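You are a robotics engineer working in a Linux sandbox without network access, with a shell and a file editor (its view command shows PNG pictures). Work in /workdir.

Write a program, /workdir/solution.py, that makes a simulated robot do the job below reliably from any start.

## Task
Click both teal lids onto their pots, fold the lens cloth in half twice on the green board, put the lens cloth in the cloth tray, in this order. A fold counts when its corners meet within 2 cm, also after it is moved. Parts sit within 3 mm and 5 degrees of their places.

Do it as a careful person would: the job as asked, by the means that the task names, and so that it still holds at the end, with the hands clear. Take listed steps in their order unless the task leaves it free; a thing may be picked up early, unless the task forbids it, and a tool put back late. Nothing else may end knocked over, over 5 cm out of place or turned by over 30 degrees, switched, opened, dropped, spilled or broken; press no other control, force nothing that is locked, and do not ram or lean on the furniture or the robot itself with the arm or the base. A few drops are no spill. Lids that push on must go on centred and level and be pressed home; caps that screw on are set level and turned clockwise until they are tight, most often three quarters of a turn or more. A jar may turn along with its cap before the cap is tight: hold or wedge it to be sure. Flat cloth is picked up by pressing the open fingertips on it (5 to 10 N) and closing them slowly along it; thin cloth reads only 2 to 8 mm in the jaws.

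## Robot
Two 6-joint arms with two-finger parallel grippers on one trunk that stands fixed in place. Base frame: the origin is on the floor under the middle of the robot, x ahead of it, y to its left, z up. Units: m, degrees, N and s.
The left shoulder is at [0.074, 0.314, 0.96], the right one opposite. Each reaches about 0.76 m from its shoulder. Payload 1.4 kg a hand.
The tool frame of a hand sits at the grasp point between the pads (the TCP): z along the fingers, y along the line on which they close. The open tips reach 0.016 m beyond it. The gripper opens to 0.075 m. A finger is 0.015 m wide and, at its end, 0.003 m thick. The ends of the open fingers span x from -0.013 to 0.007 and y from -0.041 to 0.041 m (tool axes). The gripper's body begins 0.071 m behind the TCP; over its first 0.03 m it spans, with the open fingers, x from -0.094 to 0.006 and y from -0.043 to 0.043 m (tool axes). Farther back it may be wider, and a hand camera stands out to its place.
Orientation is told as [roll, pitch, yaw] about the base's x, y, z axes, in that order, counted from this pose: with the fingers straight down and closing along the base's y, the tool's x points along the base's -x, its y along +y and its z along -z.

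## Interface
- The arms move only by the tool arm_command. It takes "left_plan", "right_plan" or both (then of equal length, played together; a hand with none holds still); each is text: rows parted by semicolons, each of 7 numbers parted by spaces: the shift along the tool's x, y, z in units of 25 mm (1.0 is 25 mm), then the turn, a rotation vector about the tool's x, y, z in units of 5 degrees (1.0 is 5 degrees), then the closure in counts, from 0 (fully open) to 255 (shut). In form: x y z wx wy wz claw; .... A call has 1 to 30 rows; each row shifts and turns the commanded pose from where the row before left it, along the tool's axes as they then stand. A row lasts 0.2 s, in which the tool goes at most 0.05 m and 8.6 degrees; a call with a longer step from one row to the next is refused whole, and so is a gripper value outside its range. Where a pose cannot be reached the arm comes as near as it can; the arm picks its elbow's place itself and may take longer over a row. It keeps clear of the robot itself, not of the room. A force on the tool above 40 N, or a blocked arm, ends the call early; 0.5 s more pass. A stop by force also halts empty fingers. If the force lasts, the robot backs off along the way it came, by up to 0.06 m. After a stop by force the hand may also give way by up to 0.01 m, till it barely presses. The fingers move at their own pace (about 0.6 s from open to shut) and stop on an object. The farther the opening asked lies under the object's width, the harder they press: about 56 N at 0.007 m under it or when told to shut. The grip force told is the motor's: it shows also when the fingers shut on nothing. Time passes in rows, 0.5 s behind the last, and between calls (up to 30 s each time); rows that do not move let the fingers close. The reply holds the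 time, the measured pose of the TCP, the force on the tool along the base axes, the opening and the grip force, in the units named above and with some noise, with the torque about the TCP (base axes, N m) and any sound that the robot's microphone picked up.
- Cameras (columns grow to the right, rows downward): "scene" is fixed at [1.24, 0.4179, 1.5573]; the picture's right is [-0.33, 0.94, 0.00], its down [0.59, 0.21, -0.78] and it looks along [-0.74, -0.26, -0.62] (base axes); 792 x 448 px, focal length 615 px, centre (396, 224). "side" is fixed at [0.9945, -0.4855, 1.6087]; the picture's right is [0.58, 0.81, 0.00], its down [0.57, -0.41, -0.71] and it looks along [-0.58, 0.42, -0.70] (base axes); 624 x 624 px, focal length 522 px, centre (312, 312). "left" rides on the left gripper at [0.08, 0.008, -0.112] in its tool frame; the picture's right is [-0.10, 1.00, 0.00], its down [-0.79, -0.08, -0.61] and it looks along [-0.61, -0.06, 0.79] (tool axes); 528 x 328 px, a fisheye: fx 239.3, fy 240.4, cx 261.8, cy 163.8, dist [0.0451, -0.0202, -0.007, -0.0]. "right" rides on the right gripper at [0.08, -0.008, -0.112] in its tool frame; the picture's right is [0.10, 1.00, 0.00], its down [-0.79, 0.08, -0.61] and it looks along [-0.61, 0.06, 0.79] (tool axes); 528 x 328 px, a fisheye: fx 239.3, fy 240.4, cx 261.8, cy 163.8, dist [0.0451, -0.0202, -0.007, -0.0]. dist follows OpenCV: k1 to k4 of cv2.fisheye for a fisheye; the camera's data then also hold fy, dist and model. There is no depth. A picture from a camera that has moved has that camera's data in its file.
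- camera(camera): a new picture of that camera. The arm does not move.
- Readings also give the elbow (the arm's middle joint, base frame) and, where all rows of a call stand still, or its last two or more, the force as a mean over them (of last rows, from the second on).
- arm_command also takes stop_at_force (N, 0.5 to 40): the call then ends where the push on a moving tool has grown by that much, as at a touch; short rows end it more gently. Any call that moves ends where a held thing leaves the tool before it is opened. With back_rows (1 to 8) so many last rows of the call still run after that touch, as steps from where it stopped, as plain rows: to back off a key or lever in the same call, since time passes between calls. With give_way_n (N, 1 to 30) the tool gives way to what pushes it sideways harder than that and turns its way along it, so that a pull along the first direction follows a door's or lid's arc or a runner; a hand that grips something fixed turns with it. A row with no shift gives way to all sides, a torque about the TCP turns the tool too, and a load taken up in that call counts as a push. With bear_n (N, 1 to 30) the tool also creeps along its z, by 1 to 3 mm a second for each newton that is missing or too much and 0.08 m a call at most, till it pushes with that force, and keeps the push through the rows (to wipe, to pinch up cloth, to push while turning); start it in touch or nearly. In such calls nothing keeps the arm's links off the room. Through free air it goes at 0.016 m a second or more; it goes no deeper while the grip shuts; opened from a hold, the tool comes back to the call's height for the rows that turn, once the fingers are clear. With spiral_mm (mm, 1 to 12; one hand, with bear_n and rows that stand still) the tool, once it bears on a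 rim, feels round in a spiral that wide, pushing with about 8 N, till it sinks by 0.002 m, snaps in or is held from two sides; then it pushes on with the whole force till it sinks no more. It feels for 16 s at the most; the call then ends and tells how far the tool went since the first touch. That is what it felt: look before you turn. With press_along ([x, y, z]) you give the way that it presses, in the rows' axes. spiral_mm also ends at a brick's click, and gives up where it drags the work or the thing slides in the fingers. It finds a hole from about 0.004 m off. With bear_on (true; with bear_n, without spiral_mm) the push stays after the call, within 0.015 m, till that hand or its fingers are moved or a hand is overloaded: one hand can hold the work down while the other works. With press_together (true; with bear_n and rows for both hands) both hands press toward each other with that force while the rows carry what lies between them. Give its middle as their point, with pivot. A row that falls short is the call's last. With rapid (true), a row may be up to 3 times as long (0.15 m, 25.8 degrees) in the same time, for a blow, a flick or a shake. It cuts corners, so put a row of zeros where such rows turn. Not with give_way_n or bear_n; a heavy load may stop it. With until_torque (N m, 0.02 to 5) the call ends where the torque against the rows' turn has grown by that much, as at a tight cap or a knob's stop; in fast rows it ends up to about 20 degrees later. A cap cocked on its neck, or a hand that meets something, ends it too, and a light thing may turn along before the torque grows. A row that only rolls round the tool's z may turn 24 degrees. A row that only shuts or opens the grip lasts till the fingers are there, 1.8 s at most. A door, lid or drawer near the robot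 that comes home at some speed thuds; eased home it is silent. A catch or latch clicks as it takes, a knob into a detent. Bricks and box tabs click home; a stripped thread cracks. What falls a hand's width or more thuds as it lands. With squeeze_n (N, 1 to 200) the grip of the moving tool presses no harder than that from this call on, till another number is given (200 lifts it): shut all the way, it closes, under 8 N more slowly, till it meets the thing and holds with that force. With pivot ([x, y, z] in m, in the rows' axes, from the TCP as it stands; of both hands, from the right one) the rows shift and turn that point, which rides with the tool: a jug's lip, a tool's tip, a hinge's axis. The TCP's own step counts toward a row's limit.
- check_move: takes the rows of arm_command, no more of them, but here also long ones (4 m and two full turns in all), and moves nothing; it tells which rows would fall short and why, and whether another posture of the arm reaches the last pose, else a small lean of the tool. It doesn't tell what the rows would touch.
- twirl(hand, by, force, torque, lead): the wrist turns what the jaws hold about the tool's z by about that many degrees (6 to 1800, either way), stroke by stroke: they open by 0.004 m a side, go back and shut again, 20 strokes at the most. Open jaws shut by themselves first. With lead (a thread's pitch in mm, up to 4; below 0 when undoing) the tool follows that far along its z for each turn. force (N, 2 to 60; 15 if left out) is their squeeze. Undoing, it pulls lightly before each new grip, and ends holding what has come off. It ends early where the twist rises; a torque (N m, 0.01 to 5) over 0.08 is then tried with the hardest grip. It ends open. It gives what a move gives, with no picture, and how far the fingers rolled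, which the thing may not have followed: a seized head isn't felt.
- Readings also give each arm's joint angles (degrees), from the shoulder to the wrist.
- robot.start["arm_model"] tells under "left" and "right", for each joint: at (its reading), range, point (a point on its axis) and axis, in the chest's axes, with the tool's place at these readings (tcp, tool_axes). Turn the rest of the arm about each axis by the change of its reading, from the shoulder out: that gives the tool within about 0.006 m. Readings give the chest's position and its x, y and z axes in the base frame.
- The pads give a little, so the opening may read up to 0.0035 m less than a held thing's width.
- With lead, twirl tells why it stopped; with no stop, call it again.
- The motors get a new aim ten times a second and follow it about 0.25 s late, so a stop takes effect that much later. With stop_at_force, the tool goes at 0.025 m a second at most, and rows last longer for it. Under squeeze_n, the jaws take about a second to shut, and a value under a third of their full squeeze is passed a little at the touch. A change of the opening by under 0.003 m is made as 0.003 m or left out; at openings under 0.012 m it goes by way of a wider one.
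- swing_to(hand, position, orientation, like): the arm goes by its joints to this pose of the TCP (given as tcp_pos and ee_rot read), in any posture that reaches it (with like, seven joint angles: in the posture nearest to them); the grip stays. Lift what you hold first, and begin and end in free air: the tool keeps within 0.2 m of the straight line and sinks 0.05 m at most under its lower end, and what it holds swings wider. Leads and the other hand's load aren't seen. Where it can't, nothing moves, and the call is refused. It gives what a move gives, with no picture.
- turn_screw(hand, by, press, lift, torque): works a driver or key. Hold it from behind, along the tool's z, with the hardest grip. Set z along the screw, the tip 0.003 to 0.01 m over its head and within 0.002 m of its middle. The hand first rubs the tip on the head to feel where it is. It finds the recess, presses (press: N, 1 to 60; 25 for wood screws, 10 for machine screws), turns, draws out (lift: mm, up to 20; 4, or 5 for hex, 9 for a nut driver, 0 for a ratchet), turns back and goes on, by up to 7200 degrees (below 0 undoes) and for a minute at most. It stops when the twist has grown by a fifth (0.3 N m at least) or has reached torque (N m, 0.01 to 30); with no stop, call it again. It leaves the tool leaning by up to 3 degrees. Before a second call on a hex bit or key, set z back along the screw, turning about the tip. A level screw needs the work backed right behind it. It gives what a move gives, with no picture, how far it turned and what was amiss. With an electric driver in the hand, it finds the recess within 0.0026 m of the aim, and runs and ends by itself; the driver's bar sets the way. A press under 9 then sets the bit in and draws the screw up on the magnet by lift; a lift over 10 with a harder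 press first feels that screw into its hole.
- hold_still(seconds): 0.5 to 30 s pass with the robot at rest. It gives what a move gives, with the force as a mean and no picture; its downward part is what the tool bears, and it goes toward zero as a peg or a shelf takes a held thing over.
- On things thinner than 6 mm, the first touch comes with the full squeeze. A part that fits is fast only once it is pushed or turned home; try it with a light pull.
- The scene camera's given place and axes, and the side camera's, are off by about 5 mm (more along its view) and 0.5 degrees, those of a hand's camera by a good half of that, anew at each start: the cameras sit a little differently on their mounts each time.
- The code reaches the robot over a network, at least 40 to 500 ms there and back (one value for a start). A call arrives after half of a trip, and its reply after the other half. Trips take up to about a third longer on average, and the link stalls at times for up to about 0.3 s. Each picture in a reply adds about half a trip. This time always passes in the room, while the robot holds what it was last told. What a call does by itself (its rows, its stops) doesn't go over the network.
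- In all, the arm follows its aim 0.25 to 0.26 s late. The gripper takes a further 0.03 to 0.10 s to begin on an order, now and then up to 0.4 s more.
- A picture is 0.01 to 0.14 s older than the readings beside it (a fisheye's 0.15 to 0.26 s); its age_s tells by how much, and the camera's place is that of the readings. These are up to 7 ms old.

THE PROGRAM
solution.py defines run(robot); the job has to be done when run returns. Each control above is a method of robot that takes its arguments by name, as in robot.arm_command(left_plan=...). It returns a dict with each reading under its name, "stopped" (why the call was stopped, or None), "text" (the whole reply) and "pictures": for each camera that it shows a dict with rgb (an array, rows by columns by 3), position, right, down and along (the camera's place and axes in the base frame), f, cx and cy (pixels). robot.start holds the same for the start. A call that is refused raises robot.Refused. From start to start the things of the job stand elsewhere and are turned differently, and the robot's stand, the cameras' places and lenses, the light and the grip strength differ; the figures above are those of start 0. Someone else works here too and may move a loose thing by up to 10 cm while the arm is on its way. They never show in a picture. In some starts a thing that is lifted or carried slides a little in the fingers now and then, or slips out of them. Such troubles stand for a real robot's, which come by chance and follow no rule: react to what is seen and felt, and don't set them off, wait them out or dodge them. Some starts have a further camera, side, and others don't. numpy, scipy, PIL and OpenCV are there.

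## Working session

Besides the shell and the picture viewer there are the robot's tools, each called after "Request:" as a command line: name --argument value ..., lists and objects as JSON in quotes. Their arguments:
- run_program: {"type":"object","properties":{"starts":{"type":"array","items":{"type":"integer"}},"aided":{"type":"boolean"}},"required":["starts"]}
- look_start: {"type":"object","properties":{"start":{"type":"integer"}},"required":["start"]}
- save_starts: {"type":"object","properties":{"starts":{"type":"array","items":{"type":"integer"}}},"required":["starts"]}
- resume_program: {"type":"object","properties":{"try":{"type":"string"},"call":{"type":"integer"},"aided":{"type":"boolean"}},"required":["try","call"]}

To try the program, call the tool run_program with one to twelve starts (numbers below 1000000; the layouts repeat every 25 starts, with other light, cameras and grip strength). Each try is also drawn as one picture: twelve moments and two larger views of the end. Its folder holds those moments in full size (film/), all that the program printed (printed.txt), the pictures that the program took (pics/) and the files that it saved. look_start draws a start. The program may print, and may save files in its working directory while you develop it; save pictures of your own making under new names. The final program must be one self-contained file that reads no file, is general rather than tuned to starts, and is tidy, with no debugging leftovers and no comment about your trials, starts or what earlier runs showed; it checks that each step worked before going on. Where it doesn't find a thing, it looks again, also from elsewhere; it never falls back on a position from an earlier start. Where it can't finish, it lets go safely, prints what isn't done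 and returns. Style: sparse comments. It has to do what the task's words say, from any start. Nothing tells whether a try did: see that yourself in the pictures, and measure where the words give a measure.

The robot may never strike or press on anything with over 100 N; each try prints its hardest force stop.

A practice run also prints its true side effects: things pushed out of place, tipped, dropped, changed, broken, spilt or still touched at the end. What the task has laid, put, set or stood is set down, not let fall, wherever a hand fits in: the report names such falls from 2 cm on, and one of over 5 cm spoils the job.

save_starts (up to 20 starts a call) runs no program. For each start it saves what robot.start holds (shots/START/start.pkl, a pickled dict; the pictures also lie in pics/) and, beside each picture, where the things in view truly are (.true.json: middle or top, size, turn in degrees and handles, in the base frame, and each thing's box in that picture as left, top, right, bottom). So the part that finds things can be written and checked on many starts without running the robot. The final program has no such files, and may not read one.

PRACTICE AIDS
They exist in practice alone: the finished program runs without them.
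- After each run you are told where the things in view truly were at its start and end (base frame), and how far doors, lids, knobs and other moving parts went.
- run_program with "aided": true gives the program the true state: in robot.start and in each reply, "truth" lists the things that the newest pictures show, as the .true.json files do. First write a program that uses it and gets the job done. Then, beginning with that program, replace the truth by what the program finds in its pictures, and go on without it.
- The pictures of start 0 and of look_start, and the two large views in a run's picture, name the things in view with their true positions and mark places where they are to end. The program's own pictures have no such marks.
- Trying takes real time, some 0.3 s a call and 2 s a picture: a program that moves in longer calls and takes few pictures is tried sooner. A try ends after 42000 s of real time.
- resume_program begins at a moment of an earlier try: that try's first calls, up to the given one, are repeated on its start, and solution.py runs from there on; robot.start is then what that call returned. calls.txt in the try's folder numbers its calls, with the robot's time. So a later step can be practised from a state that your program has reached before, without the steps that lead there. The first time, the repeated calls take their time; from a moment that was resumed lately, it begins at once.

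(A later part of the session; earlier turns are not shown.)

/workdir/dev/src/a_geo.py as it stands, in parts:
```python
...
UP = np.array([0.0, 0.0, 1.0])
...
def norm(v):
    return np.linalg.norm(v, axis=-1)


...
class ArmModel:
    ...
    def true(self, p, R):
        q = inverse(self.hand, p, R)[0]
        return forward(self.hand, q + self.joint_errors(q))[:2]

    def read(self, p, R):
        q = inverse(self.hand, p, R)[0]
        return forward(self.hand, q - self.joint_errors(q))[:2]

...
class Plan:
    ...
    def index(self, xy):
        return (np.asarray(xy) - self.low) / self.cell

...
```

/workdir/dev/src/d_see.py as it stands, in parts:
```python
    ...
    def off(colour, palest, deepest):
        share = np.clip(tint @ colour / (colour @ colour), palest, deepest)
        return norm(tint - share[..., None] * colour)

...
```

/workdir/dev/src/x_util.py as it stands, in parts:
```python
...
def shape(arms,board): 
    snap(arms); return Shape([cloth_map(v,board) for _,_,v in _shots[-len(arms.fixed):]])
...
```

View /workdir/start0/pics/000_scene.png

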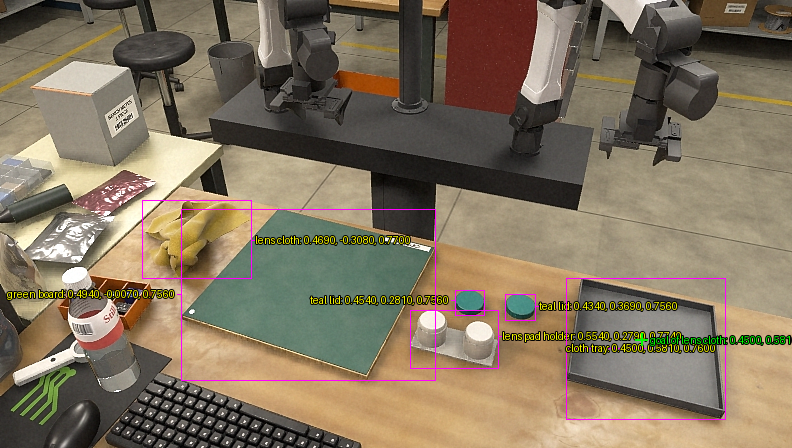

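```bash
cd /workdir/dev; grep -n "^def " src/e_q_old.py; sed -n 1,75p src/e_q_old.py | cut -c1-330; which gcc cc g++ clang; python3 -c "import mujoco" ; nproc; free -g | head -2
```

```text
1:def true_box(cl):
4:def edge_near(cl,h,point,out,reach=.04):
8:def scoop(cl,T,force=12,pre=.005,gain=.8,pics=True,gap=.012,last=.014,steps=3):
31:def vee(cl,pts,span,yaws,tilt=38,**k):
37:def mline(P): return (P['left']+P['right'])/2,bearing(P['left']-P['right'])%360,norm(P['left']-P['right'])
38:def orbit(cl,inner=.024,linner=.022,turn=-90,end=-.13,pull=.002,off=0):
46:def ends(cl,inner=.024,linner=.022,near=.016):
50:def direct(cl,pull=.002,near=.016,high=.125,land=.016,**k):
55:def slay(cl,pull=.002,near=.02,**k):
62:def seen_box(cl):
64:def rehang(cl,h='right',side=1,go=1,end=.1,inner=.034,tilt=15,H=.18,x=-.05,shake=0,opening=.03,roll=0,pics=1):
74:def ridge(cl,h,xy,yaw,tilt,width=.045,force=10):
81:def mid2(cl,turn=-90,twist=0,off=0,inner=.036,inset=.008,pull=.006,H=.18,lw=.045):
94:def rl(h,p,yaw,roll,tilt):
97:def flip3(cl,h='right',end=1,x=.035,high=.12,tilt=15,land=.03,roll=45,inner=.036,low=.014,sweep=(.02,-.045)):
104:def slay1(cl,h='right',x=.02,tilt=15,inner=.036,land=.032):
112:def faces(cl,b,roll=56,w=.024,x=0,path=((.005,.001),(.009,.008),(.011,.016),(.022,.018)),pics=True):
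123:def flip(cl,b,P,roll=56,end_roll=-45,x=0,land=.018,low=.014,high=.135,stops=(2,4,6,8)):
129:def hard(cl,forces=(20,32),tilt=20):
135:def rolled(p,yaw,tilt,roll,axis=None):
137:def ask(cl,G,w=.04):
145:def scan(cl):
156:def shut(arms,hands,force=7):
162:def under(cl,b,drag=.012,inset=.004,tilt=25,w=.04,off=0,pics=True):
172:def centre(cl,b,inset=.005,tilt=38,w=.04,off=0,yaw=0,pics=True):
177:def saddle(cl,b,P,end=.13,H=.18,pull=.004,tilts=(38,25),low=.01):
183:def scan(cl):
197:def scan(cl):
def true_box(cl):
    snap(cl.arms,'scene'); c=np.array(cloth_truth(cl.arms.robot)['own_corners'])[:,:2]; k=np.argsort(c[:,1]); r,l=c[k[:2]].mean(0),c[k[2:]].mean(0); w=unit(l-r); o=-across(w)
    b=Board((l+r)/2-o*.079,bearing(o)); return b
def edge_near(cl,h,point,out,reach=.04):
    cloth,bare=cloth_map(cl.arms.look(h),cl.board); d=TOP.xy[opened(cloth,1)&(cv2.dilate(opened(bare,1).astype(np.uint8),disc(1))>0)]-point
    off=d@toward(out); off=off[(np.abs(d@across(toward(out)))<reach)&(np.abs(off)<.025)]
    return np.median(off)+.001 if len(off)>5 else 0.
def scoop(cl,T,force=12,pre=.005,gain=.8,pics=True,gap=.012,last=.014,steps=3):
    """T: hand -> (edge point, outward bearing, inner, yaw, tilt)"""
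    arms=cl.arms; O={h:at(toward(t[1]),0) for h,t in T.items()}; Rs={h:aim(t[3],t[4]) for h,t in T.items()}
    C={h:Rs[h][:,1]*np.sign(Rs[h][:,1]@O[h]) for h in T}; W={h:(t[2]+gap)/(C[h]@O[h]) for h,t in T.items()}
    I={h:at(t[0],BOARD_Z)-O[h]*t[2] for h,t in T.items()}; ab=lambda r:{h:touching(I[h]+C[h]*W[h]/2+r*UP,Rs[h]) for h in T}
    print('leeway',{h:round(leeway(h,*p)) for h,p in ab(0).items()},end=' ')
    arms.swing({h:(*p,W[h]) for h,p in ab(.09).items()}); arms.move({h:[p] for h,p in ab(.02).items()},rest=2)
    for h,t in T.items(): d=edge_near(cl,h,t[0],t[1]); I[h]=I[h]+O[h]*d; print('edge',mm(d),end=' ')
    arms.move({h:[p] for h,p in ab(.016).items()}); arms.settle(ab(.014),.0015,2); arms.move({h:[p] for h,p in ab(.003).items()},step=.008); arms.press({h:-force*UP for h in T},pace=2)
    inn=lambda h:arms.tip(h)@C[h]-arms.width(h)/2; i0={h:inn(h) for h in T}; z=np.zeros(3); log=[mm(arms.pose(h)[0]-ab(0)[h][0]) for h in T]
    arms.send({h:[(arms.asked[h][1].T@(-C[h]*pre),z,W[h])] for h in T})
    if pics: snap(arms,*T)
    for ws in zip(*[list(np.linspace(W[h],last,steps+1)[1:])+[0] for h in T]):
        rows={}
        for h,w in zip(T,ws): s=(arms.opening[h]-w)/2+gain*np.clip(inn(h)-i0[h],-.005,.005); rows[h]=[(arms.asked[h][1].T@(-C[h]*s),z,arms.opening[h]),(z,z,w)]
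        st=arms.send(rows,squeeze_n=200)
        if st: log.append('stop'); arms.press({h:-force*UP for h in T},pace=2)
    if st: arms.grip({h:0 for h in T})
    print(f'[{arms.robot.n}] scoop',log,[(mm(inn(h)-i0[h]),arms.width(h)) for h in T])
    if pics: snap(arms,*T)
    arms.press({h:0 for h in T},pace=4,rest=0)
    for h in T: arms.asked[h]=arms.reading(h)
    return {h:at(arms.tip(h),BOARD_Z) for h in T}
def vee(cl,pts,span,yaws,tilt=38,**k):
    """pts: (middle, bearing from right to left)"""
    G={h:[leaning(h,p+s*at(toward(w),0)*span/2,yaws[h],tilt) for p,w in pts] for h,s in(('left',1),('right',-1))}
    m=min(leeway(h,*p) for h in G for p in G[h])
    if m<0: print('short',round(m))
    return cl.arms.move(G,**{'step':.03,**k})
def mline(P): return (P['left']+P['right'])/2,bearing(P['left']-P['right'])%360,norm(P['left']-P['right'])
def orbit(cl,inner=.024,linner=.022,turn=-90,end=-.13,pull=.002,off=0):
    arms=cl.arms; b=true_box(cl); yaws={'left':b.yaw-80,'right':b.yaw+88}
    P=scoop(cl,{'left':(b.place((-.079,off)),b.yaw+180,linner,yaws['left'],38),'right':(b.place((.079,off)),b.yaw,inner,yaws['right'],38)})
    m,w,span=mline(P); span+=pull; V=lambda pts,**k:vee(cl,pts,span,yaws,**k); H=.18; far=end+1.3*H
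    V([(m+.04*UP,w),(m+.11*UP,w),(m+.19*UP,w)],rest=1); snap(arms,'scene')
    top=cl.spot(far,0,H); V([(m+.19*UP+(top-m-.19*UP)*t,w+turn*t) for t in(.25,.5,.75,1)],rest=3); snap(arms,'scene','side')
    for ts in((.25,.5),(.75,1)): V([(cl.spot(far+(end-far)*t,0,H+(.012-H)*t),w+turn) for t in ts],rest=1); snap(arms,'scene')
    note(cl,'quarter','side'); arms.grip({h:.02 for h in P}); V([(cl.spot(end-.035,0,z),w+turn) for z in(.025,.09)],step=.02); arms.park(*HANDS); note(cl,'quarter','scene','side')
def ends(cl,inner=.024,linner=.022,near=.016):
    b=true_box(cl); yaws={'left':b.yaw-80,'right':b.yaw+88}
    P=scoop(cl,{'left':(b.place((-.079,.158-near)),b.yaw+180,linner,yaws['left'],38),'right':(b.place((.079,.158-near)),b.yaw,inner,yaws['right'],38)})
    return b,yaws,mline(P)
def direct(cl,pull=.002,near=.016,high=.125,land=.016,**k):
    arms=cl.arms; b,yaws,(m,w,span)=ends(cl,near=near,**k); V=lambda pts,**k:vee(cl,pts,span+pull,yaws,**k); Y=at(toward(b.yaw+90),0); D=.316-near-land
    arc=[(m-Y*D*(1-np.cos(a))/2+UP*(high*np.sin(a)+.014*a/np.pi),w) for a in np.radians(np.arange(22.5,181,22.5))]
    for i in(0,2,4,6): V(arc[i:i+2],rest=1,step=.025); snap(arms,'scene')
    note(cl,'quarter','side'); arms.grip({h:.025 for h in HANDS}); V([(arc[-1][0]-.035*Y+z*UP,w) for z in(.008,.09)],step=.015); arms.park(*HANDS); note(cl,'quarter','scene','side')
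def slay(cl,pull=.002,near=.02,**k):
    arms=cl.arms; b,yaws,(m,w,span)=ends(cl,near=near,**k); V=lambda pts,**k:vee(cl,pts,span+pull,yaws,**k); Y=at(toward(b.yaw+90),0); Q=lambda y,z:(m+y*Y+z*UP,w)
    V([Q(-.01,.05),Q(-.05,.17),Q(-.06,.33),Q(.02,.33),Q(.02,.305)],rest=3); snap(arms,'scene')
    V([Q(-.06,.265),Q(-.14,.205),Q(-.2,.15)],rest=2); snap(arms,'scene','side')
    c=np.array(cloth_truth(arms.robot)['own_corners']); c=c[np.argsort(c[:,2])[:2]]; ye=((c-m)@Y).mean(); print('free end',mm(b.local(c)),mm(ye)); ye-=near
    V([Q(ye-.11,.135),Q(ye-.04,.09)],rest=1); snap(arms,'scene'); V([Q(ye-.008,.045),Q(ye,.014)],rest=1,step=.02); snap(arms,'scene')
    note(cl,'quarter','side'); arms.grip({h:.025 for h in HANDS}); V([Q(ye+.03,.025),Q(ye+.03,.09)],step=.015); arms.park(*HANDS); note(cl,'quarter','scene','side')
def seen_box(cl):
    S=cl.see(); b=Box(S.rim,cl.board.yaw); print('box',mm(2*b.half),'at',mm(cl.board.local(b.centre)),'yaw',round(b.yaw-cl.board.yaw,1),'fill',round(S.area/4/b.half.prod(),2)); return b
def rehang(cl,h='right',side=1,go=1,end=.1,inner=.034,tilt=15,H=.18,x=-.05,shake=0,opening=.03,roll=0,pics=1):
    arms=cl.arms; b=seen_box(cl); yaw=cl.board.yaw
    P=scoop(cl,{h:(b.place((0,side*(b.half[1]-.003))),b.yaw+90*side,inner,b.yaw,tilt)},gap=.016,pics=False)[h]
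    L=lambda p,r=0:(lambda q,Q:with_tip_at(p,Q@q[1]))(leaning(h,p,yaw,tilt),rot_exp(at(toward(yaw),0)*np.radians(-go*r))); far=end-go*1.3*H; Y=at(toward(b.yaw+90),0)*side
    arms.go(h,L(P+.04*UP-.01*Y),L(P+.11*UP-.05*Y),L(P+(H+.02)*UP-.08*Y),L(cl.spot(x,far,H+.02)),*[L(cl.spot(x,far+d,H+.02)) for d in(.04,0,.04,0)*shake],L(cl.spot(x,far,H)),step=.035,rest=3)
    if pics: snap(arms,'scene','side')
    for ts in((.25,.5),(.75,1)):
        arms.go(h,*[L(cl.spot(x,far+(end-far)*t,H+(.012-H)*t),roll*t) for t in ts],step=.03,rest=1)
        if pics: snap(arms,'scene')
    arms.grip({h:opening}); arms.go(h,L(cl.spot(x,end+go*.015,.02),roll),L(cl.spot(x,end+go*.02,.09),roll),step=.02); arms.park(h); note(cl,'quarter','scene','side')
def ridge(cl,h,xy,yaw,tilt,width=.045,force=10):
    arms=cl.arms; R=aim(yaw,tilt); ab=lambda r:touching(at(xy,BOARD_Z+r),R)
2
               total        used        free      shared  buff/cache   available
Mem:               3           0           3           0           0           3which: no gcc in (/usr/local/sbin:/usr/local/bin:/usr/sbin:/usr/bin:/sbin:/bin)
which: no cc in (/usr/local/sbin:/usr/local/bin:/usr/sbin:/usr/bin:/sbin:/bin)
which: no g++ in (/usr/local/sbin:/usr/local/bin:/usr/sbin:/usr/bin:/sbin:/bin)
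which: no clang in (/usr/local/sbin:/usr/local/bin:/usr/sbin:/usr/bin:/sbin:/bin)
```

```bash
cd /workdir/runs; for r in 03[2-9]* 04[2-9]* 05* 06[0-4]*; do echo "== $r: $(grep -h -E 'GAP' $r/printed.txt | tail -1 | cut -c1-150)"; done
```

```text
== 032_start0:    GAP 171
== 033_start0:    GAP 181
== 034_start0:    GAP 100
== 035_start0: 
== 036_start0: 
== 037_start0:    GAP 54
== 038_start0:    GAP 50
== 039_start0: 
== 042_start4: 
== 043_start4: [20] t186 quarter GAP 59 rel [[8, 33], [-17, 16], [7, -26], [1, -23]] open 0.25 top 29
== 044_start4: [22] t183 quarter GAP 194 rel [[-12, -41], [21, 136], [-7, -56], [-2, -38]] open 0.33 top 31
== 045_start4: 
== 046_start4: [64] t191 quarter GAP 190 rel [[-6, 60], [-18, 10], [39, -124], [-16, 54]] open 0.3 top 40
== 047_start4: [35] t191 quarter GAP 122 rel [[12, -35], [-59, 64], [24, -13], [24, -16]] open 0.27 top 34
== 048_start4: [30] t194 quarter GAP 314 rel [[-6, 44], [-6, 172], [24, -141], [-11, -75]] open 0.29 top 44
== 049_start4: [30] t199 quarter GAP 176 rel [[35, -5], [-103, 75], [33, -37], [37, -32]] open 0.23 top 28
== 050_start4: [30] t200 quarter GAP 230 rel [[49, 28], [-108, -105], [-32, 111], [91, -34]] open 0.29 top 50
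== 051_start4: [35] t199 quarter GAP 171 rel [[-72, 81], [22, -4], [19, -20], [31, -55]] open 0.31 top 45
== 052_start4: [35] t201 quarter GAP 57 rel [[-33, 5], [-10, -1], [22, 5], [22, -7]] open 0.27 top 27
== 053_start4: [55] t266 quarter GAP 115 rel [[-60, 18], [40, -38], [43, 11], [-22, 8]] open 0.21 top 47
== 054_start4: [37] t207 quarter GAP 51 rel [[-17, 16], [-2, 28], [9, -22], [10, -22]] open 0.21 top 56
== 055_start4: [37] t203 quarter GAP 314 rel [[-16, 155], [-14, 150], [9, -158], [20, -146]] open 0.49 top 17
== 056_start4: [29] t191 quarter GAP 40 rel [[5, 2], [-14, 9], [4, 0], [5, -10]] open 0.23 top 32
== 057_start4: [31] t199 quarter GAP 163 rel [[26, -13], [-101, 19], [29, -78], [47, 72]] open 0.24 top 36
== 058_start4: [34] t204 quarter GAP 188 rel [[31, -27], [-122, 65], [45, -22], [45, -16]] open 0.24 top 38
== 059_start4: [42] t198 quarter GAP 199 rel [[-5, 56], [-17, 25], [45, -134], [-22, 53]] open 0.32 top 40
== 060_start4: 
== 061_start4: 
== 062_start4: [48] t210 quarter GAP 317 rel [[-10, 154], [-12, 158], [11, -158], [12, -154]] open 0.5 top 18
== 063_start4: 
== 064_start4: 
```

```bash
cd /tmp; python3 -c "import mujoco; print(mujoco.__version__)"; python3 -m pip list 2>/dev/null | head -60; cd /workdir/runs; ls 056_start4 056_start4/film 047_start4/pics | head -50; cat 056_start4/printed.txt | tail -5 | cut -c1-300
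```

```text
3.10.0
047_start4/pics:
103_scene.json
103_scene.png
112_right.json
112_right.png
114_right.json
114_right.png
116_right.json
116_right.png
118_right.json
118_right.png
120_right.json
120_right.png
122_right.json
122_right.png
126_scene.json
126_scene.png
128_scene.json
128_scene.png
130_scene.json
130_scene.png
132_scene.json
132_scene.png
134_right.json
134_right.png
138_scene.json
138_scene.png
139_side.json
139_side.png

056_start4:
calls.txt
film
film.png
log.jsonl
pics
printed.txt
snaps.pkl
solution.py

056_start4/film:
00_152s.png
01_158s.png
02_168s.png
03_178s.png
04_178s.png
05_180s.png
06_180s.png
07_182s.png
08_184s.png
leeway {'right': 36} edge 0 [13] scoop [[-1, 0, 5]] [(0, 0.002)]
[24] t185 quarter GAP 65 rel [[-2, 13], [-19, 31], [9, -23], [10, -20]] open 0.23 top 33
[29] t191 quarter GAP 40 rel [[5, 2], [-14, 9], [4, 0], [5, -10]] open 0.23 top 32
box [170, 159] at [-49, -105] yaw -1.8 fill 0.88
```

```bash
cd /workdir/dev; cat dl.py | head -30; LAST=10 PX=260 python3 z.py 070 5 360 0.45; python3 -c "
import json;d=json.load(open('../shots/0/pics/000_scene.true.json'))
for t in (d if isinstance(d,list) else d.get('things',d)):
  if 'cloth' in str(t.get('name')): print(t)"
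```

```text
import json,glob,os,pickle,sys
for _f in os.environ.get('MODS','a_geo b_robot').split(): exec(open(f'/workdir/dev/src/{_f}.py').read())
np.set_printoptions(suppress=True,linewidth=200)
def loadpic(f):
    d=json.load(open(f[:-4]+'.json')); d['rgb']=cv2.imread(f)[...,::-1].copy(); return d
def start(s): return pickle.load(open(f'/workdir/shots/{s}/start.pkl','rb'))
def truth(s,n): return [t for t in json.load(open(f'/workdir/shots/{s}/pics/000_scene.true.json'))['things'] if t['name']==n and 'centre' in t]
def mkview(d):
    v=View.__new__(View); v.__dict__.update(d); return v
def snaps(run): return [(n,c,mkview(d)) for n,c,d in pickle.load(open(f'/workdir/runs/{run}/snaps.pkl','rb'))]
def grid(ims,cols,out):
    h=max(i.shape[0] for i in ims); w=max(i.shape[1] for i in ims); rows=(len(ims)+cols-1)//cols
    S=np.zeros((rows*h,cols*w,3),np.uint8)
    for k,i in enumerate(ims): S[k//cols*h:k//cols*h+i.shape[0],k%cols*w:k%cols*w+i.shape[1]]=i
    cv2.imwrite(out,S[...,::-1])
def label(im,t):
    im=np.ascontiguousarray(im).copy(); cv2.putText(im,str(t),(3,14),0,0.5,(0,0,0),3); cv2.putText(im,str(t),(3,14),0,0.5,(0,255,255),1); return im
def mm(v): return np.round(np.asarray(v)*1000).astype(int).tolist()
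class Replay:
    def __init__(s,run,st):
        s.start=start(st); s.files=sorted(f for f in glob.glob(f'/workdir/runs/{run}/pics/*.png') if not os.path.basename(f).startswith('000')); s.i=0
        s.last=s.start
    def camera(s,camera):
        f=s.files[s.i]; s.i+=1; assert camera in f,(camera,f); return {'pictures':{camera:loadpic(f)}}
    def arm_command(s,**k): return s.start
def topimg(v,m,half,z=.757,cell=.001):
    P=Plan(np.asarray(m)-half,np.asarray(m)+half,cell); im,ok=P.draw(v,v.rgb,z); im=np.ascontiguousarray((im*ok[...,None].astype(np.uint8))[::-1,::-1].transpose(1,0,2))
    def px(p): i=P.index(np.asarray(p)[...,:2]); return np.round(np.stack([im.shape[1]-1-i[...,1],im.shape[0]-1-i[...,0]],-1)).astype(np.int32)
    return im,px
{'name': 'lens cloth', 'centre': [0.469, -0.308, 0.77], 'corners': [[0.566, -0.263, 0.751], [0.36, -0.224, 0.751], [0.339, -0.34, 0.751], [0.468, -0.423, 0.751]], 'top_z': 0.808, 'own_corners': [[0.567, -0.278, 0.751], [0.519, -0.367, 0.751], [0.489, -0.356, 0.781], [0.36, -0.224, 0.751]], 'lies_open': 0.3, 'box': [142, 200, 251, 278]}
{'name': 'cloth tray', 'top': [0.45, 0.581, 0.754], 'size': [0.222, 0.222], 'yaw': -89.0}
{'name': 'cloth tray', 'centre': [0.45, 0.581, 0.76], 'size': [0.23, 0.23, 0.02], 'yaw': -89.0, 'tilt': 0, 'foot_top_z': [0.75, 0.77], 'box': [566, 278, 725, 419]}
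```

View /workdir/dev/s1.png

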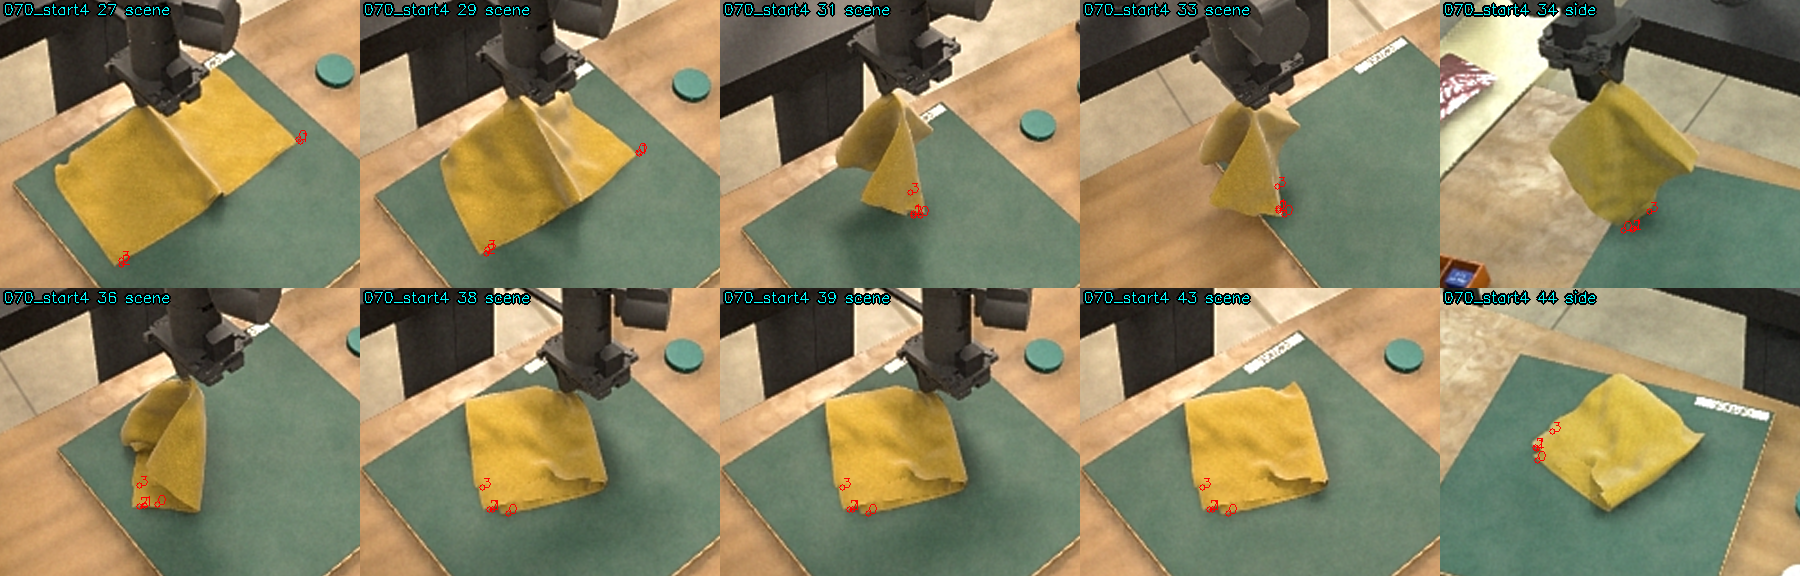

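```bash
mkdir -p /workdir/dev/loc; cd /workdir/dev/loc; cat > sim.py <<'E'
import mujoco, numpy as np, cv2, time, sys
from scipy.spatial.transform import Rotation as Ro
np.set_printoptions(suppress=True,linewidth=200,precision=3)
vec=lambda *a:np.array(a,float); UP=vec(0,0,1); X=vec(1,0,0); Y=vec(0,1,0); norm=lambda v:np.linalg.norm(v,axis=-1)
mm=lambda v:np.round(np.asarray(v)*1000).astype(int).tolist()
def aim(yaw=0,tilt=0,roll=0): return Ro.from_euler('z',yaw,degrees=True)*Ro.from_euler('x',roll,degrees=True)*Ro.from_euler('y',-tilt,degrees=True)
def hand_xml(h,mu):
    f=''.join(f'''<body name="{h}f{k}"><joint name="{h}j{k}" type="slide" axis="0 {s} 0" range="0 0.0375" damping="30" armature=".3"/>
    <geom type="box" size=".0075 .0015 .012" pos="0 {s*.0015} .012" mass=".02" friction="{mu}" priority="1" contype="2" conaffinity="1" solref=".004 1" solimp=".98 .999 .001" condim="3"/>
    <geom type="box" size=".008 .004 .03" pos="0 {s*.004} .054" mass=".02" friction="{mu}" priority="1" contype="2" conaffinity="1" solref=".004 1" solimp=".98 .999 .001"/></body>''' for k,s in enumerate((1,-1)))
    return f'<body name="{h}" pos="0 0 0" gravcomp="1"><freejoint name="{h}"/><inertial pos="0 0 0" mass="1" diaginertia=".01 .01 .01"/>{f}</body>'
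class Sim:
    def __init__(s,n=14,side=.316,mass=.025,mu=.3,mub=.6,muf=1.5,young=2e4,dt=.002,radius=.001,solver='CG',it=50,damp=.002,extra=''):
        s.n=n; s.side=side; d=side/(n-1); s.H=('L','R')
        xml=f'''<mujoco><size memory="200M"/><option timestep="{dt}" solver="{solver}" iterations="{it}" tolerance="1e-7" integrator="implicitfast" jacobian="sparse" density="1.2" viscosity="0"/>
        <worldbody><geom type="plane" size="1 1 .1" friction="{mub}" contype="1" conaffinity="3" solref=".004 1"/>
        <flexcomp name="c" type="grid" dim="2" count="{n} {n} 1" spacing="{d} {d} {d}" pos="0 0 {radius}" mass="{mass}" radius="{radius}">
        <edge equality="true" damping="{damp}" solref=".004 1"/><contact selfcollide="auto" friction="{mu}" solref=".004 1" solimp=".95 .99 .001" internal="false"/>
        {f'<elasticity young="{young}" poisson="0" thickness=".001" elastic2d="bend"/>' if young else ''}</flexcomp>{''.join(hand_xml(h,muf) for h in s.H)}</worldbody>
        <equality>{''.join(f'<joint joint1="{h}j0" joint2="{h}j1" solref=".004 1"/>' for h in s.H)}</equality>
        <actuator>{''.join(f'<position joint="{h}j0" kp="16000" forcerange="-100 100"/>' for h in s.H)}</actuator></mujoco>'''
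        s.m=m=mujoco.MjModel.from_xml_string(xml); s.d=mujoco.MjData(m); s.N=n*n; m.dof_damping[:3*s.N]=mass/s.N*1.5
        s.qa={h:m.joint(h).qposadr[0] for h in s.H}; s.va={h:m.joint(h).dofadr[0] for h in s.H}
        for h in s.H: m.dof_damping[s.va[h]:s.va[h]+3]=80; m.dof_damping[s.va[h]+3:s.va[h]+6]=1.5
        mujoco.mj_forward(m,s.d); s.rest=s.d.flexvert_xpos.copy(); s.tri=m.flex_elem.reshape(-1,3); s.ci=[0,n*(n-1),n*n-1,n-1]
        s.goal={}; s.push={h:0. for h in s.H}; s.frames=[]
        for k,h in enumerate(s.H): s.jump(h,vec(0,1-2*k,.5),aim(),.04)
    def jump(s,h,p,R,w):
        a=s.qa[h]; s.d.qpos[a:a+3]=p; s.d.qpos[a+3:a+7]=np.roll(R.as_quat(),1); s.d.qpos[a+7:a+9]=w/2; s.d.qvel[s.va[h]:s.va[h]+8]=0; s.goal[h]=(np.array(p),R,w); s.push[h]=0
    def away(s,*hs):
        for h in hs: s.jump(h,vec(0,1-2*s.H.index(h),.5),aim(),.04)
    def tip(s,h): return s.d.qpos[s.qa[h]:s.qa[h]+3].copy()
    def width(s,h): return s.d.qpos[s.qa[h]+7:s.qa[h]+9].sum()
    @property
    def V(s): return s.rest+s.d.qpos[:3*s.N].reshape(-1,3)
    def setV(s,V): s.d.qpos[:3*s.N]=(V-s.rest).ravel(); s.d.qvel[:]=0
    def run(s,T,G={},push={}):
        """G: hand -> (p,R,w) (None keeps)"""
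        m,d=s.m,s.d; K=max(1,int(T/m.opt.timestep/5)); A=dict(s.goal); P0=dict(s.push)
        B={h:tuple(a if b is None else b for a,b in zip(A[h],(*G.get(h,()),None,None,None))) for h in s.H}; rv={h:(A[h][1].inv()*B[h][1]).as_rotvec() for h in s.H}
        for i in range(1,K+1):
            t=i/K; c={}
            for k,h in enumerate(s.H):
                c[h]=(A[h][0]+(B[h][0]-A[h][0])*t,np.roll((A[h][1]*Ro.from_rotvec(rv[h]*t)).as_quat(),1)); d.ctrl[k]=(A[h][2]+(B[h][2]-A[h][2])*t)/2; s.push[h]=P0[h]+(push.get(h,P0[h])-P0[h])*t
            e=np.zeros(3)
            for _ in range(5):
                for h in s.H:
                    a,v=s.qa[h],s.va[h]; d.qfrc_applied[v:v+3]=1200*(c[h][0]-d.qpos[a:a+3])-(s.push[h]-.8)*UP; mujoco.mju_subQuat(e,c[h][1],d.qpos[a+3:a+7]); d.qfrc_applied[v+3:v+6]=25*e
                mujoco.mj_step(m,d)
        s.goal=B
    def move(s,G,speed=.15,rest=0):
        """G: hand -> list of goals"""
        for leg in zip(*G.values()):
            g=dict(zip(G,leg)); T=max(max(norm(x[0]-s.goal[h][0])/speed,0 if len(x)<2 or x[1] is None else np.degrees((s.goal[h][1].inv()*x[1]).magnitude())/45) for h,x in g.items()); s.run(max(T,.05),g)
        if rest: s.run(rest)
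    def land(s,G,w=.045,force=7):
        for h,(xy,R) in G.items(): s.jump(h,vec(*xy[:2],.022),R,w)
        s.run(.25,{h:(vec(*xy[:2],.002+.0075*abs(R.as_matrix()[2,0])),) for h,(xy,R) in G.items()}); s.run(.2,push={h:force for h in G})
    def shut(s,*hs,T=.8):
        s.run(T,{h:(None,None,-.002) for h in hs}); s.run(.15,push={h:0 for h in hs})
    def pinch(s,G,w=.045,force=7): s.land(G,w,force); s.shut(*G)
    def release(s,*hs,back=0*UP,w=.02):
        s.run(.3,{h:(None,None,w) for h in hs}); s.move({h:[(s.goal[h][0]+back+z*UP,) for z in(.012,.06)] for h in hs}); s.away(*hs); s.run(.4)
    def corners(s): return s.V[s.ci]
    def gap(s): c=s.corners(); return norm(c[:,None]-c[None]).max()
    def say(s,t=''): c=s.corners(); return f'{t} gap {mm(s.gap())} rel {mm(c[:,:2]-c[:,:2].mean(0))} top {mm(s.V[:,2].max())}'
    def state(s): return s.d.qpos.copy(),dict(s.goal),dict(s.push)
    def load(s,st): s.d.qpos[:]=st[0]; s.d.qvel[:]=0; s.goal=dict(st[1]); s.push=dict(st[2]); s.frames=[]
    def pic(s,el=40,az=-20,S=300,W=.42,txt=''):
        V=s.V; c=(V.max(0)+V.min(0))/2; R=Ro.from_euler('zy',[-az,el],degrees=True).as_matrix(); k=S*2/W
        pr=lambda P:(lambda q:(np.stack([S+k*q[...,1],S*.85-k*q[...,2]],-1),q[...,0]))((P-c)@R.T)
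        im=np.full((int(S*1.7),2*S,3),(60,90,70),np.uint8); polys=[]; T=V[s.tri]; r=s.rest[s.tri].mean(1)
        Nn=np.cross(T[:,1]-T[:,0],T[:,2]-T[:,0]); Nn/=norm(Nn)[:,None]; Z=np.full(im.shape[:2],-9.)
        def tri(P,col,edge=True):
            u,z=pr(P); lo=np.maximum(np.floor(u.min(0)).astype(int),0); hi=np.minimum(np.ceil(u.max(0)).astype(int)+1,im.shape[1::-1]); M=np.c_[u,np.ones(3)]
            if (hi<=lo).any() or abs(np.linalg.det(M))<1e-3: return
            gx,gy=np.meshgrid(np.arange(lo[0],hi[0]),np.arange(lo[1],hi[1])); b=np.dstack([gx,gy,np.ones_like(gx)])@np.linalg.inv(M); zz=b@z; sl=np.s_[lo[1]:hi[1],lo[0]:hi[0]]; ok=(b.min(-1)>=0)&(zz>Z[sl])
            Z[sl][ok]=zz[ok]; im[sl][ok]=(np.array(col)*np.where(edge&(b.min(-1)<.03),.8,1)[...,None])[ok]
        cols={(1,1):(250,210,40),(1,0):(250,140,40),(0,1):(120,180,255),(0,0):(200,140,255)}
        for t,q,nn in zip(T,r,Nn): tri(t,np.array(cols[int(q[0]>0),int(q[1]>0)])*(.55+.45*abs(nn@vec(.3,.4,.86))))
        mujoco.mj_kinematics(s.m,s.d); cube=np.array([[i,j,l] for i in(-1,1) for j in(-1,1) for l in(-1,1)])
        for g in range(1,s.m.ngeom):
            P=s.d.geom_xpos[g]+(cube*s.m.geom_size[g])@s.d.geom_xmat[g].reshape(3,3).T
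            if norm(P[0]-c)<.45:
                for j,f in enumerate(((0,1,3,2),(4,5,7,6),(0,1,5,4),(2,3,7,6),(0,2,6,4),(1,3,7,5))): tri(P[list(f[:3])],[30+8*j]*3,False); tri(P[[f[0],f[2],f[3]]],[30+8*j]*3,False)
        for j,u in enumerate(pr(s.corners())[0]): cv2.circle(im,tuple(u.astype(int).tolist()),4,(255,0,0),2); cv2.putText(im,str(j),tuple((u+4).astype(int).tolist()),0,.7,(255,0,0),2)
        im=cv2.resize(im,None,fx=.5,fy=.5,interpolation=cv2.INTER_AREA); cv2.putText(im,str(txt),(3,12),0,.45,(255,255,255),1); s.frames.append(im)
def sheet(fr,cols=6,out='/workdir/dev/s2.png'):
    fr=fr+[fr[0]*0]*(-len(fr)%cols); cv2.imwrite(out,np.vstack([np.hstack(fr[i:i+cols]) for i in range(0,len(fr),cols)])[...,::-1])
def fold1(s,off=(0,0),inset=.023,pics=False):
    S=s.side/2-inset; s.pinch({'L':(vec(off[0],S),aim(90)),'R':(vec(off[1],-S),aim(90))}); pics and s.pic(txt=f'{s.width("L"):.4f}')
    def V(pts,**k): s.move({h:[(vec(x,g*(S+.004),z),) for x,z in pts] for h,g in(('L',1),('R',-1))},**k); pics and s.pic()
    V([(0,.04),(0,.11),(.05,.18),(.14,.17)],rest=.5); V([(.03,.09)]); V([(-.08,.01)],rest=.2); s.release('L','R',back=-.04*X,w=.018); pics and s.pic()
E
cat > t1.py <<'E'
from sim import *
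fr=[]
for k in (dict(),dict(n=13),dict(young=2e5)):
    t=time.time(); s=Sim(**k); fold1(s,pics=True); print(k,mm(s.corners()),mm(s.V[:,2].max()),round(s.d.time,1),round(time.time()-t),s.d.ncon); fr+=s.frames
sheet(fr,5)
E
timeout 550 python3 t1.py
```

```text
{} [[-157, -159, 2], [158, -156, 1], [157, 159, 1], [-159, 157, 1]] 4 7.1 8 50
{'n': 13} [[-157, -159, 0], [159, -156, 1], [156, 159, 1], [-160, 157, 1]] 4 7.1 8 50
{'young': 200000.0} [[-158, -158, 0], [158, -157, 1], [157, 158, 1], [-159, 158, 1]] 5 7.1 9 50
```

```bash
cd /workdir/dev/loc; python3 - <<'E'
s=open('sim.py').read()
a=s.index("        xml=f'''<mujoco>"); b=s.index("        <equality>")
new='''        ax=np.linspace(-side/2,side/2,n); P=np.array([(x,y,radius) for x in ax for y in ax]); J=lambda v:' '.join(map(str,np.ravel(v)))
        bodies=''.join(f'<body name="v{i}" pos="{J(p)}"><joint type="slide" axis="1 0 0"/><joint type="slide" axis="0 1 0"/><joint type="slide" axis="0 0 1"/><geom size="{radius}" mass="{mass/n/n}" contype="4" conaffinity="0" friction="{mub}" condim="3"/></body>' for i,p in enumerate(P))
        def flex(name,I,K,inner):
            T=np.array([t for i in I for k in K for a in[i*n+k] for t in((a,a+n,a+n+1),(a,a+n+1,a+1))]); u,e=np.unique(T,return_inverse=True)
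            return f'<flex name="{name}" dim="2" radius="{radius}" body="{" ".join(f"v{i}" for i in u)}" vertex="{J(np.zeros(3*len(u)))}" element="{J(e)}">{inner}</flex>'
        fl=flex('c',range(n-1),range(n-1),f'<edge damping="{damp}"/><contact contype="0" conaffinity="0" selfcollide="none" internal="false"/>'+(f'<elasticity young="{young}" poisson="0" thickness=".001" elastic2d="bend"/>' if young else ''))
        cuts=np.array_split(np.arange(n-1),patches)
        for a,I in enumerate(cuts):
            for b,K in enumerate(cuts): fl+=flex(f'p{a}_{b}',I,K,f'<contact contype="1" conaffinity="1" selfcollide="auto" friction="{mu}" solref=".004 1" solimp=".95 .99 .001" internal="false" condim="{3 if mu else 1}"/>')
        xml=f\'\'\'<mujoco><size memory="200M"/><option timestep="{dt}" solver="{solver}" iterations="{it}" tolerance="1e-9" integrator="implicitfast" jacobian="sparse"/>
        <worldbody><geom type="plane" size="1 1 .1" friction="{mub}" contype="0" conaffinity="6" solref=".004 1" solimp=".98 .999 .001" priority="2"/>
        {bodies}{''.join(hand_xml(h,muf) for h in s.H)}</worldbody><deformable>{fl}</deformable>
'''
s=s[:a]+new+s[b:].replace("<equality>","<equality><flex flex=\"c\" solref=\".004 1\" solimp=\".95 .99 .001\"/>",1)
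s=s.replace("extra=''","patches=4").replace("s.rest=s.d.flexvert_xpos.copy(); s.tri=m.flex_elem.reshape(-1,3)","s.rest=P; s.tri=m.flex_elem.reshape(-1,3)[:2*(n-1)**2]").replace("range(1,s.m.ngeom)","range(1+s.N,s.m.ngeom)")
open('sim.py','w').write(s)
E
timeout 550 python3 t1.py
```

```text
{} [[-141, -165, 1], [158, -152, 1], [155, 163, 1], [-122, 123, 1]] 25 7.1 10 148
{'n': 13} [[-115, -179, 1], [88, -185, 1], [169, 74, 1], [-146, 102, 1]] 43 7.1 8 75
{'young': 200000.0} [[-110, -95, 1], [206, -93, 1], [204, 223, 1], [-112, 221, 1]] 1 4.6 8 196WARNING: flex 'p0_0' is not rigid and has no equality constraints or passive forces
Element name 'p0_0', id 1, line 11

WARNING: flex 'p0_1' is not rigid and has no equality constraints or passive forces
Element name 'p0_1', id 2, line 11

WARNING: flex 'p0_2' is not rigid and has no equality constraints or passive forces
Element name 'p0_2', id 3, line 11

WARNING: flex 'p0_3' is not rigid and has no equality constraints or passive forces
Element name 'p0_3', id 4, line 11

WARNING: flex 'p1_0' is not rigid and has no equality constraints or passive forces
Element name 'p1_0', id 5, line 11

WARNING: flex 'p1_1' is not rigid and has no equality constraints or passive forces
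Element name 'p1_1', id 6, line 11

WARNING: flex 'p1_2' is not rigid and has no equality constraints or passive forces
Element name 'p1_2', id 7, line 11

WARNING: flex 'p1_3' is not rigid and has no equality constraints or passive forces
Element name 'p1_3', id 8, line 11

WARNING: flex 'p2_0' is not rigid and has no equality constraints or passive forces
Element name 'p2_0', id 9, line 11

WARNING: flex 'p2_1' is not rigid and has no equality constraints or passive forces
Element name 'p2_1', id 10, line 11

WARNING: flex 'p2_2' is not rigid and has no equality constraints or passive forces
Element name 'p2_2', id 11, line 11

WARNING: flex 'p2_3' is not rigid and has no equality constraints or passive forces
Element name 'p2_3', id 12, line 11

WARNING: flex 'p3_0' is not rigid and has no equality constraints or passive forces
Element name 'p3_0', id 13, line 11

WARNING: flex 'p3_1' is not rigid and has no equality constraints or passive forces
Element name 'p3_1', id 14, line 11

WARNING: flex 'p3_2' is not rigid and has no equality constraints or passive forces
Element name 'p3_2', id 15, line 11

WARNING: flex 'p3_3' is not rigid and has no equality constraints or passive forces
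Element name 'p3_3', id 16, line 11

WARNING: flex 'p0_0' is not rigid and has no equality constraints or passive forces
Element name 'p0_0', id 1, line 11

WARNING: flex 'p0_1' is not rigid and has no equality constraints or passive forces
Element name 'p0_1', id 2, line 11

WARNING: flex 'p0_2' is not rigid and has no equality constraints or passive forces
Element name 'p0_2', id 3, line 11

WARNING: flex 'p0_3' is not rigid and has no equality constraints or passive forces
Element name 'p0_3', id 4, line 11

WARNING: flex 'p1_0' is not rigid and has no equality constraints or passive forces
Element name 'p1_0', id 5, line 11

WARNING: flex 'p1_1' is not rigid and has no equality constraints or passive forces
Element name 'p1_1', id 6, line 11

WARNING: flex 'p1_2' is not rigid and has no equality constraints or passive forces
Element name 'p1_2', id 7, line 11

WARNING: flex 'p1_3' is not rigid and has no equality constraints or passive forces
Element name 'p1_3', id 8, line 11

WARNING: flex 'p2_0' is not rigid and has no equality constraints or passive forces
Element name 'p2_0', id 9, line 11

WARNING: flex 'p2_1' is not rigid and has no equality constraints or passive forces
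Element name 'p2_1', id 10, line 11

WARNING: flex 'p2_2' is not rigid and has no equality constraints or passive forces
Element name 'p2_2', id 11, line 11

WARNING: flex 'p2_3' is not rigid and has no equality constraints or passive forces
Element name 'p2_3', id 12, line 11

WARNING: flex 'p3_0' is not rigid and has no equality constraints or passive forces
Element name 'p3_0', id 13, line 11

WARNING: flex 'p3_1' is not rigid and has no equality constraints or passive forces
Element name 'p3_1', id 14, line 11

WARNING: flex 'p3_2' is not rigid and has no equality constraints or passive forces
Element name 'p3_2', id 15, line 11

WARNING: flex 'p3_3' is not rigid and has no equality constraints or passive forces
Element name 'p3_3', id 16, line 11

WARNING: flex 'p0_0' is not rigid and has no equality constraints or passive forces
Element name 'p0_0', id 1, line 11

WARNING: flex 'p0_1' is not rigid and has no equality constraints or passive forces
Element name 'p0_1', id 2, line 11

WARNING: flex 'p0_2' is not rigid and has no equality constraints or passive forces
Element name 'p0_2', id 3, line 11

WARNING: flex 'p0_3' is not rigid and has no equality constraints or passive forces
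Element name 'p0_3', id 4, line 11

WARNING: flex 'p1_0' is not rigid and has no equality constraints or passive forces
Element name 'p1_0', id 5, line 11

WARNING: flex 'p1_1' is not rigid and has no equality constraints or passive forces
Element name 'p1_1', id 6, line 11

WARNING: flex 'p1_2' is not rigid and has no equality constraints or passive forces
Element name 'p1_2', id 7, line 11

WARNING: flex 'p1_3' is not rigid and has no equality constraints or passive forces
Element name 'p1_3', id 8, line 11

WARNING: flex 'p2_0' is not rigid and has no equality constraints or passive forces
Element name 'p2_0', id 9, line 11

WARNING: flex 'p2_1' is not rigid and has no equality constraints or passive forces
Element name 'p2_1', id 10, line 11

WARNING: flex 'p2_2' is not rigid and has no equality constraints or passive forces
Element name 'p2_2', id 11, line 11

WARNING: flex 'p2_3' is not rigid and has no equality constraints or passive forces
Element name 'p2_3', id 12, line 11

WARNING: flex 'p3_0' is not rigid and has no equality constraints or passive forces
Element name 'p3_0', id 13, line 11

WARNING: flex 'p3_1' is not rigid and has no equality constraints or passive forces
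Element name 'p3_1', id 14, line 11

WARNING: flex 'p3_2' is not rigid and has no equality constraints or passive forces
Element name 'p3_2', id 15, line 11

WARNING: flex 'p3_3' is not rigid and has no equality constraints or passive forces
Element name 'p3_3', id 16, line 11

WARNING: Nan, Inf or huge value in QACC at DOF 2. The simulation is unstable. Time = 2.5080.
```

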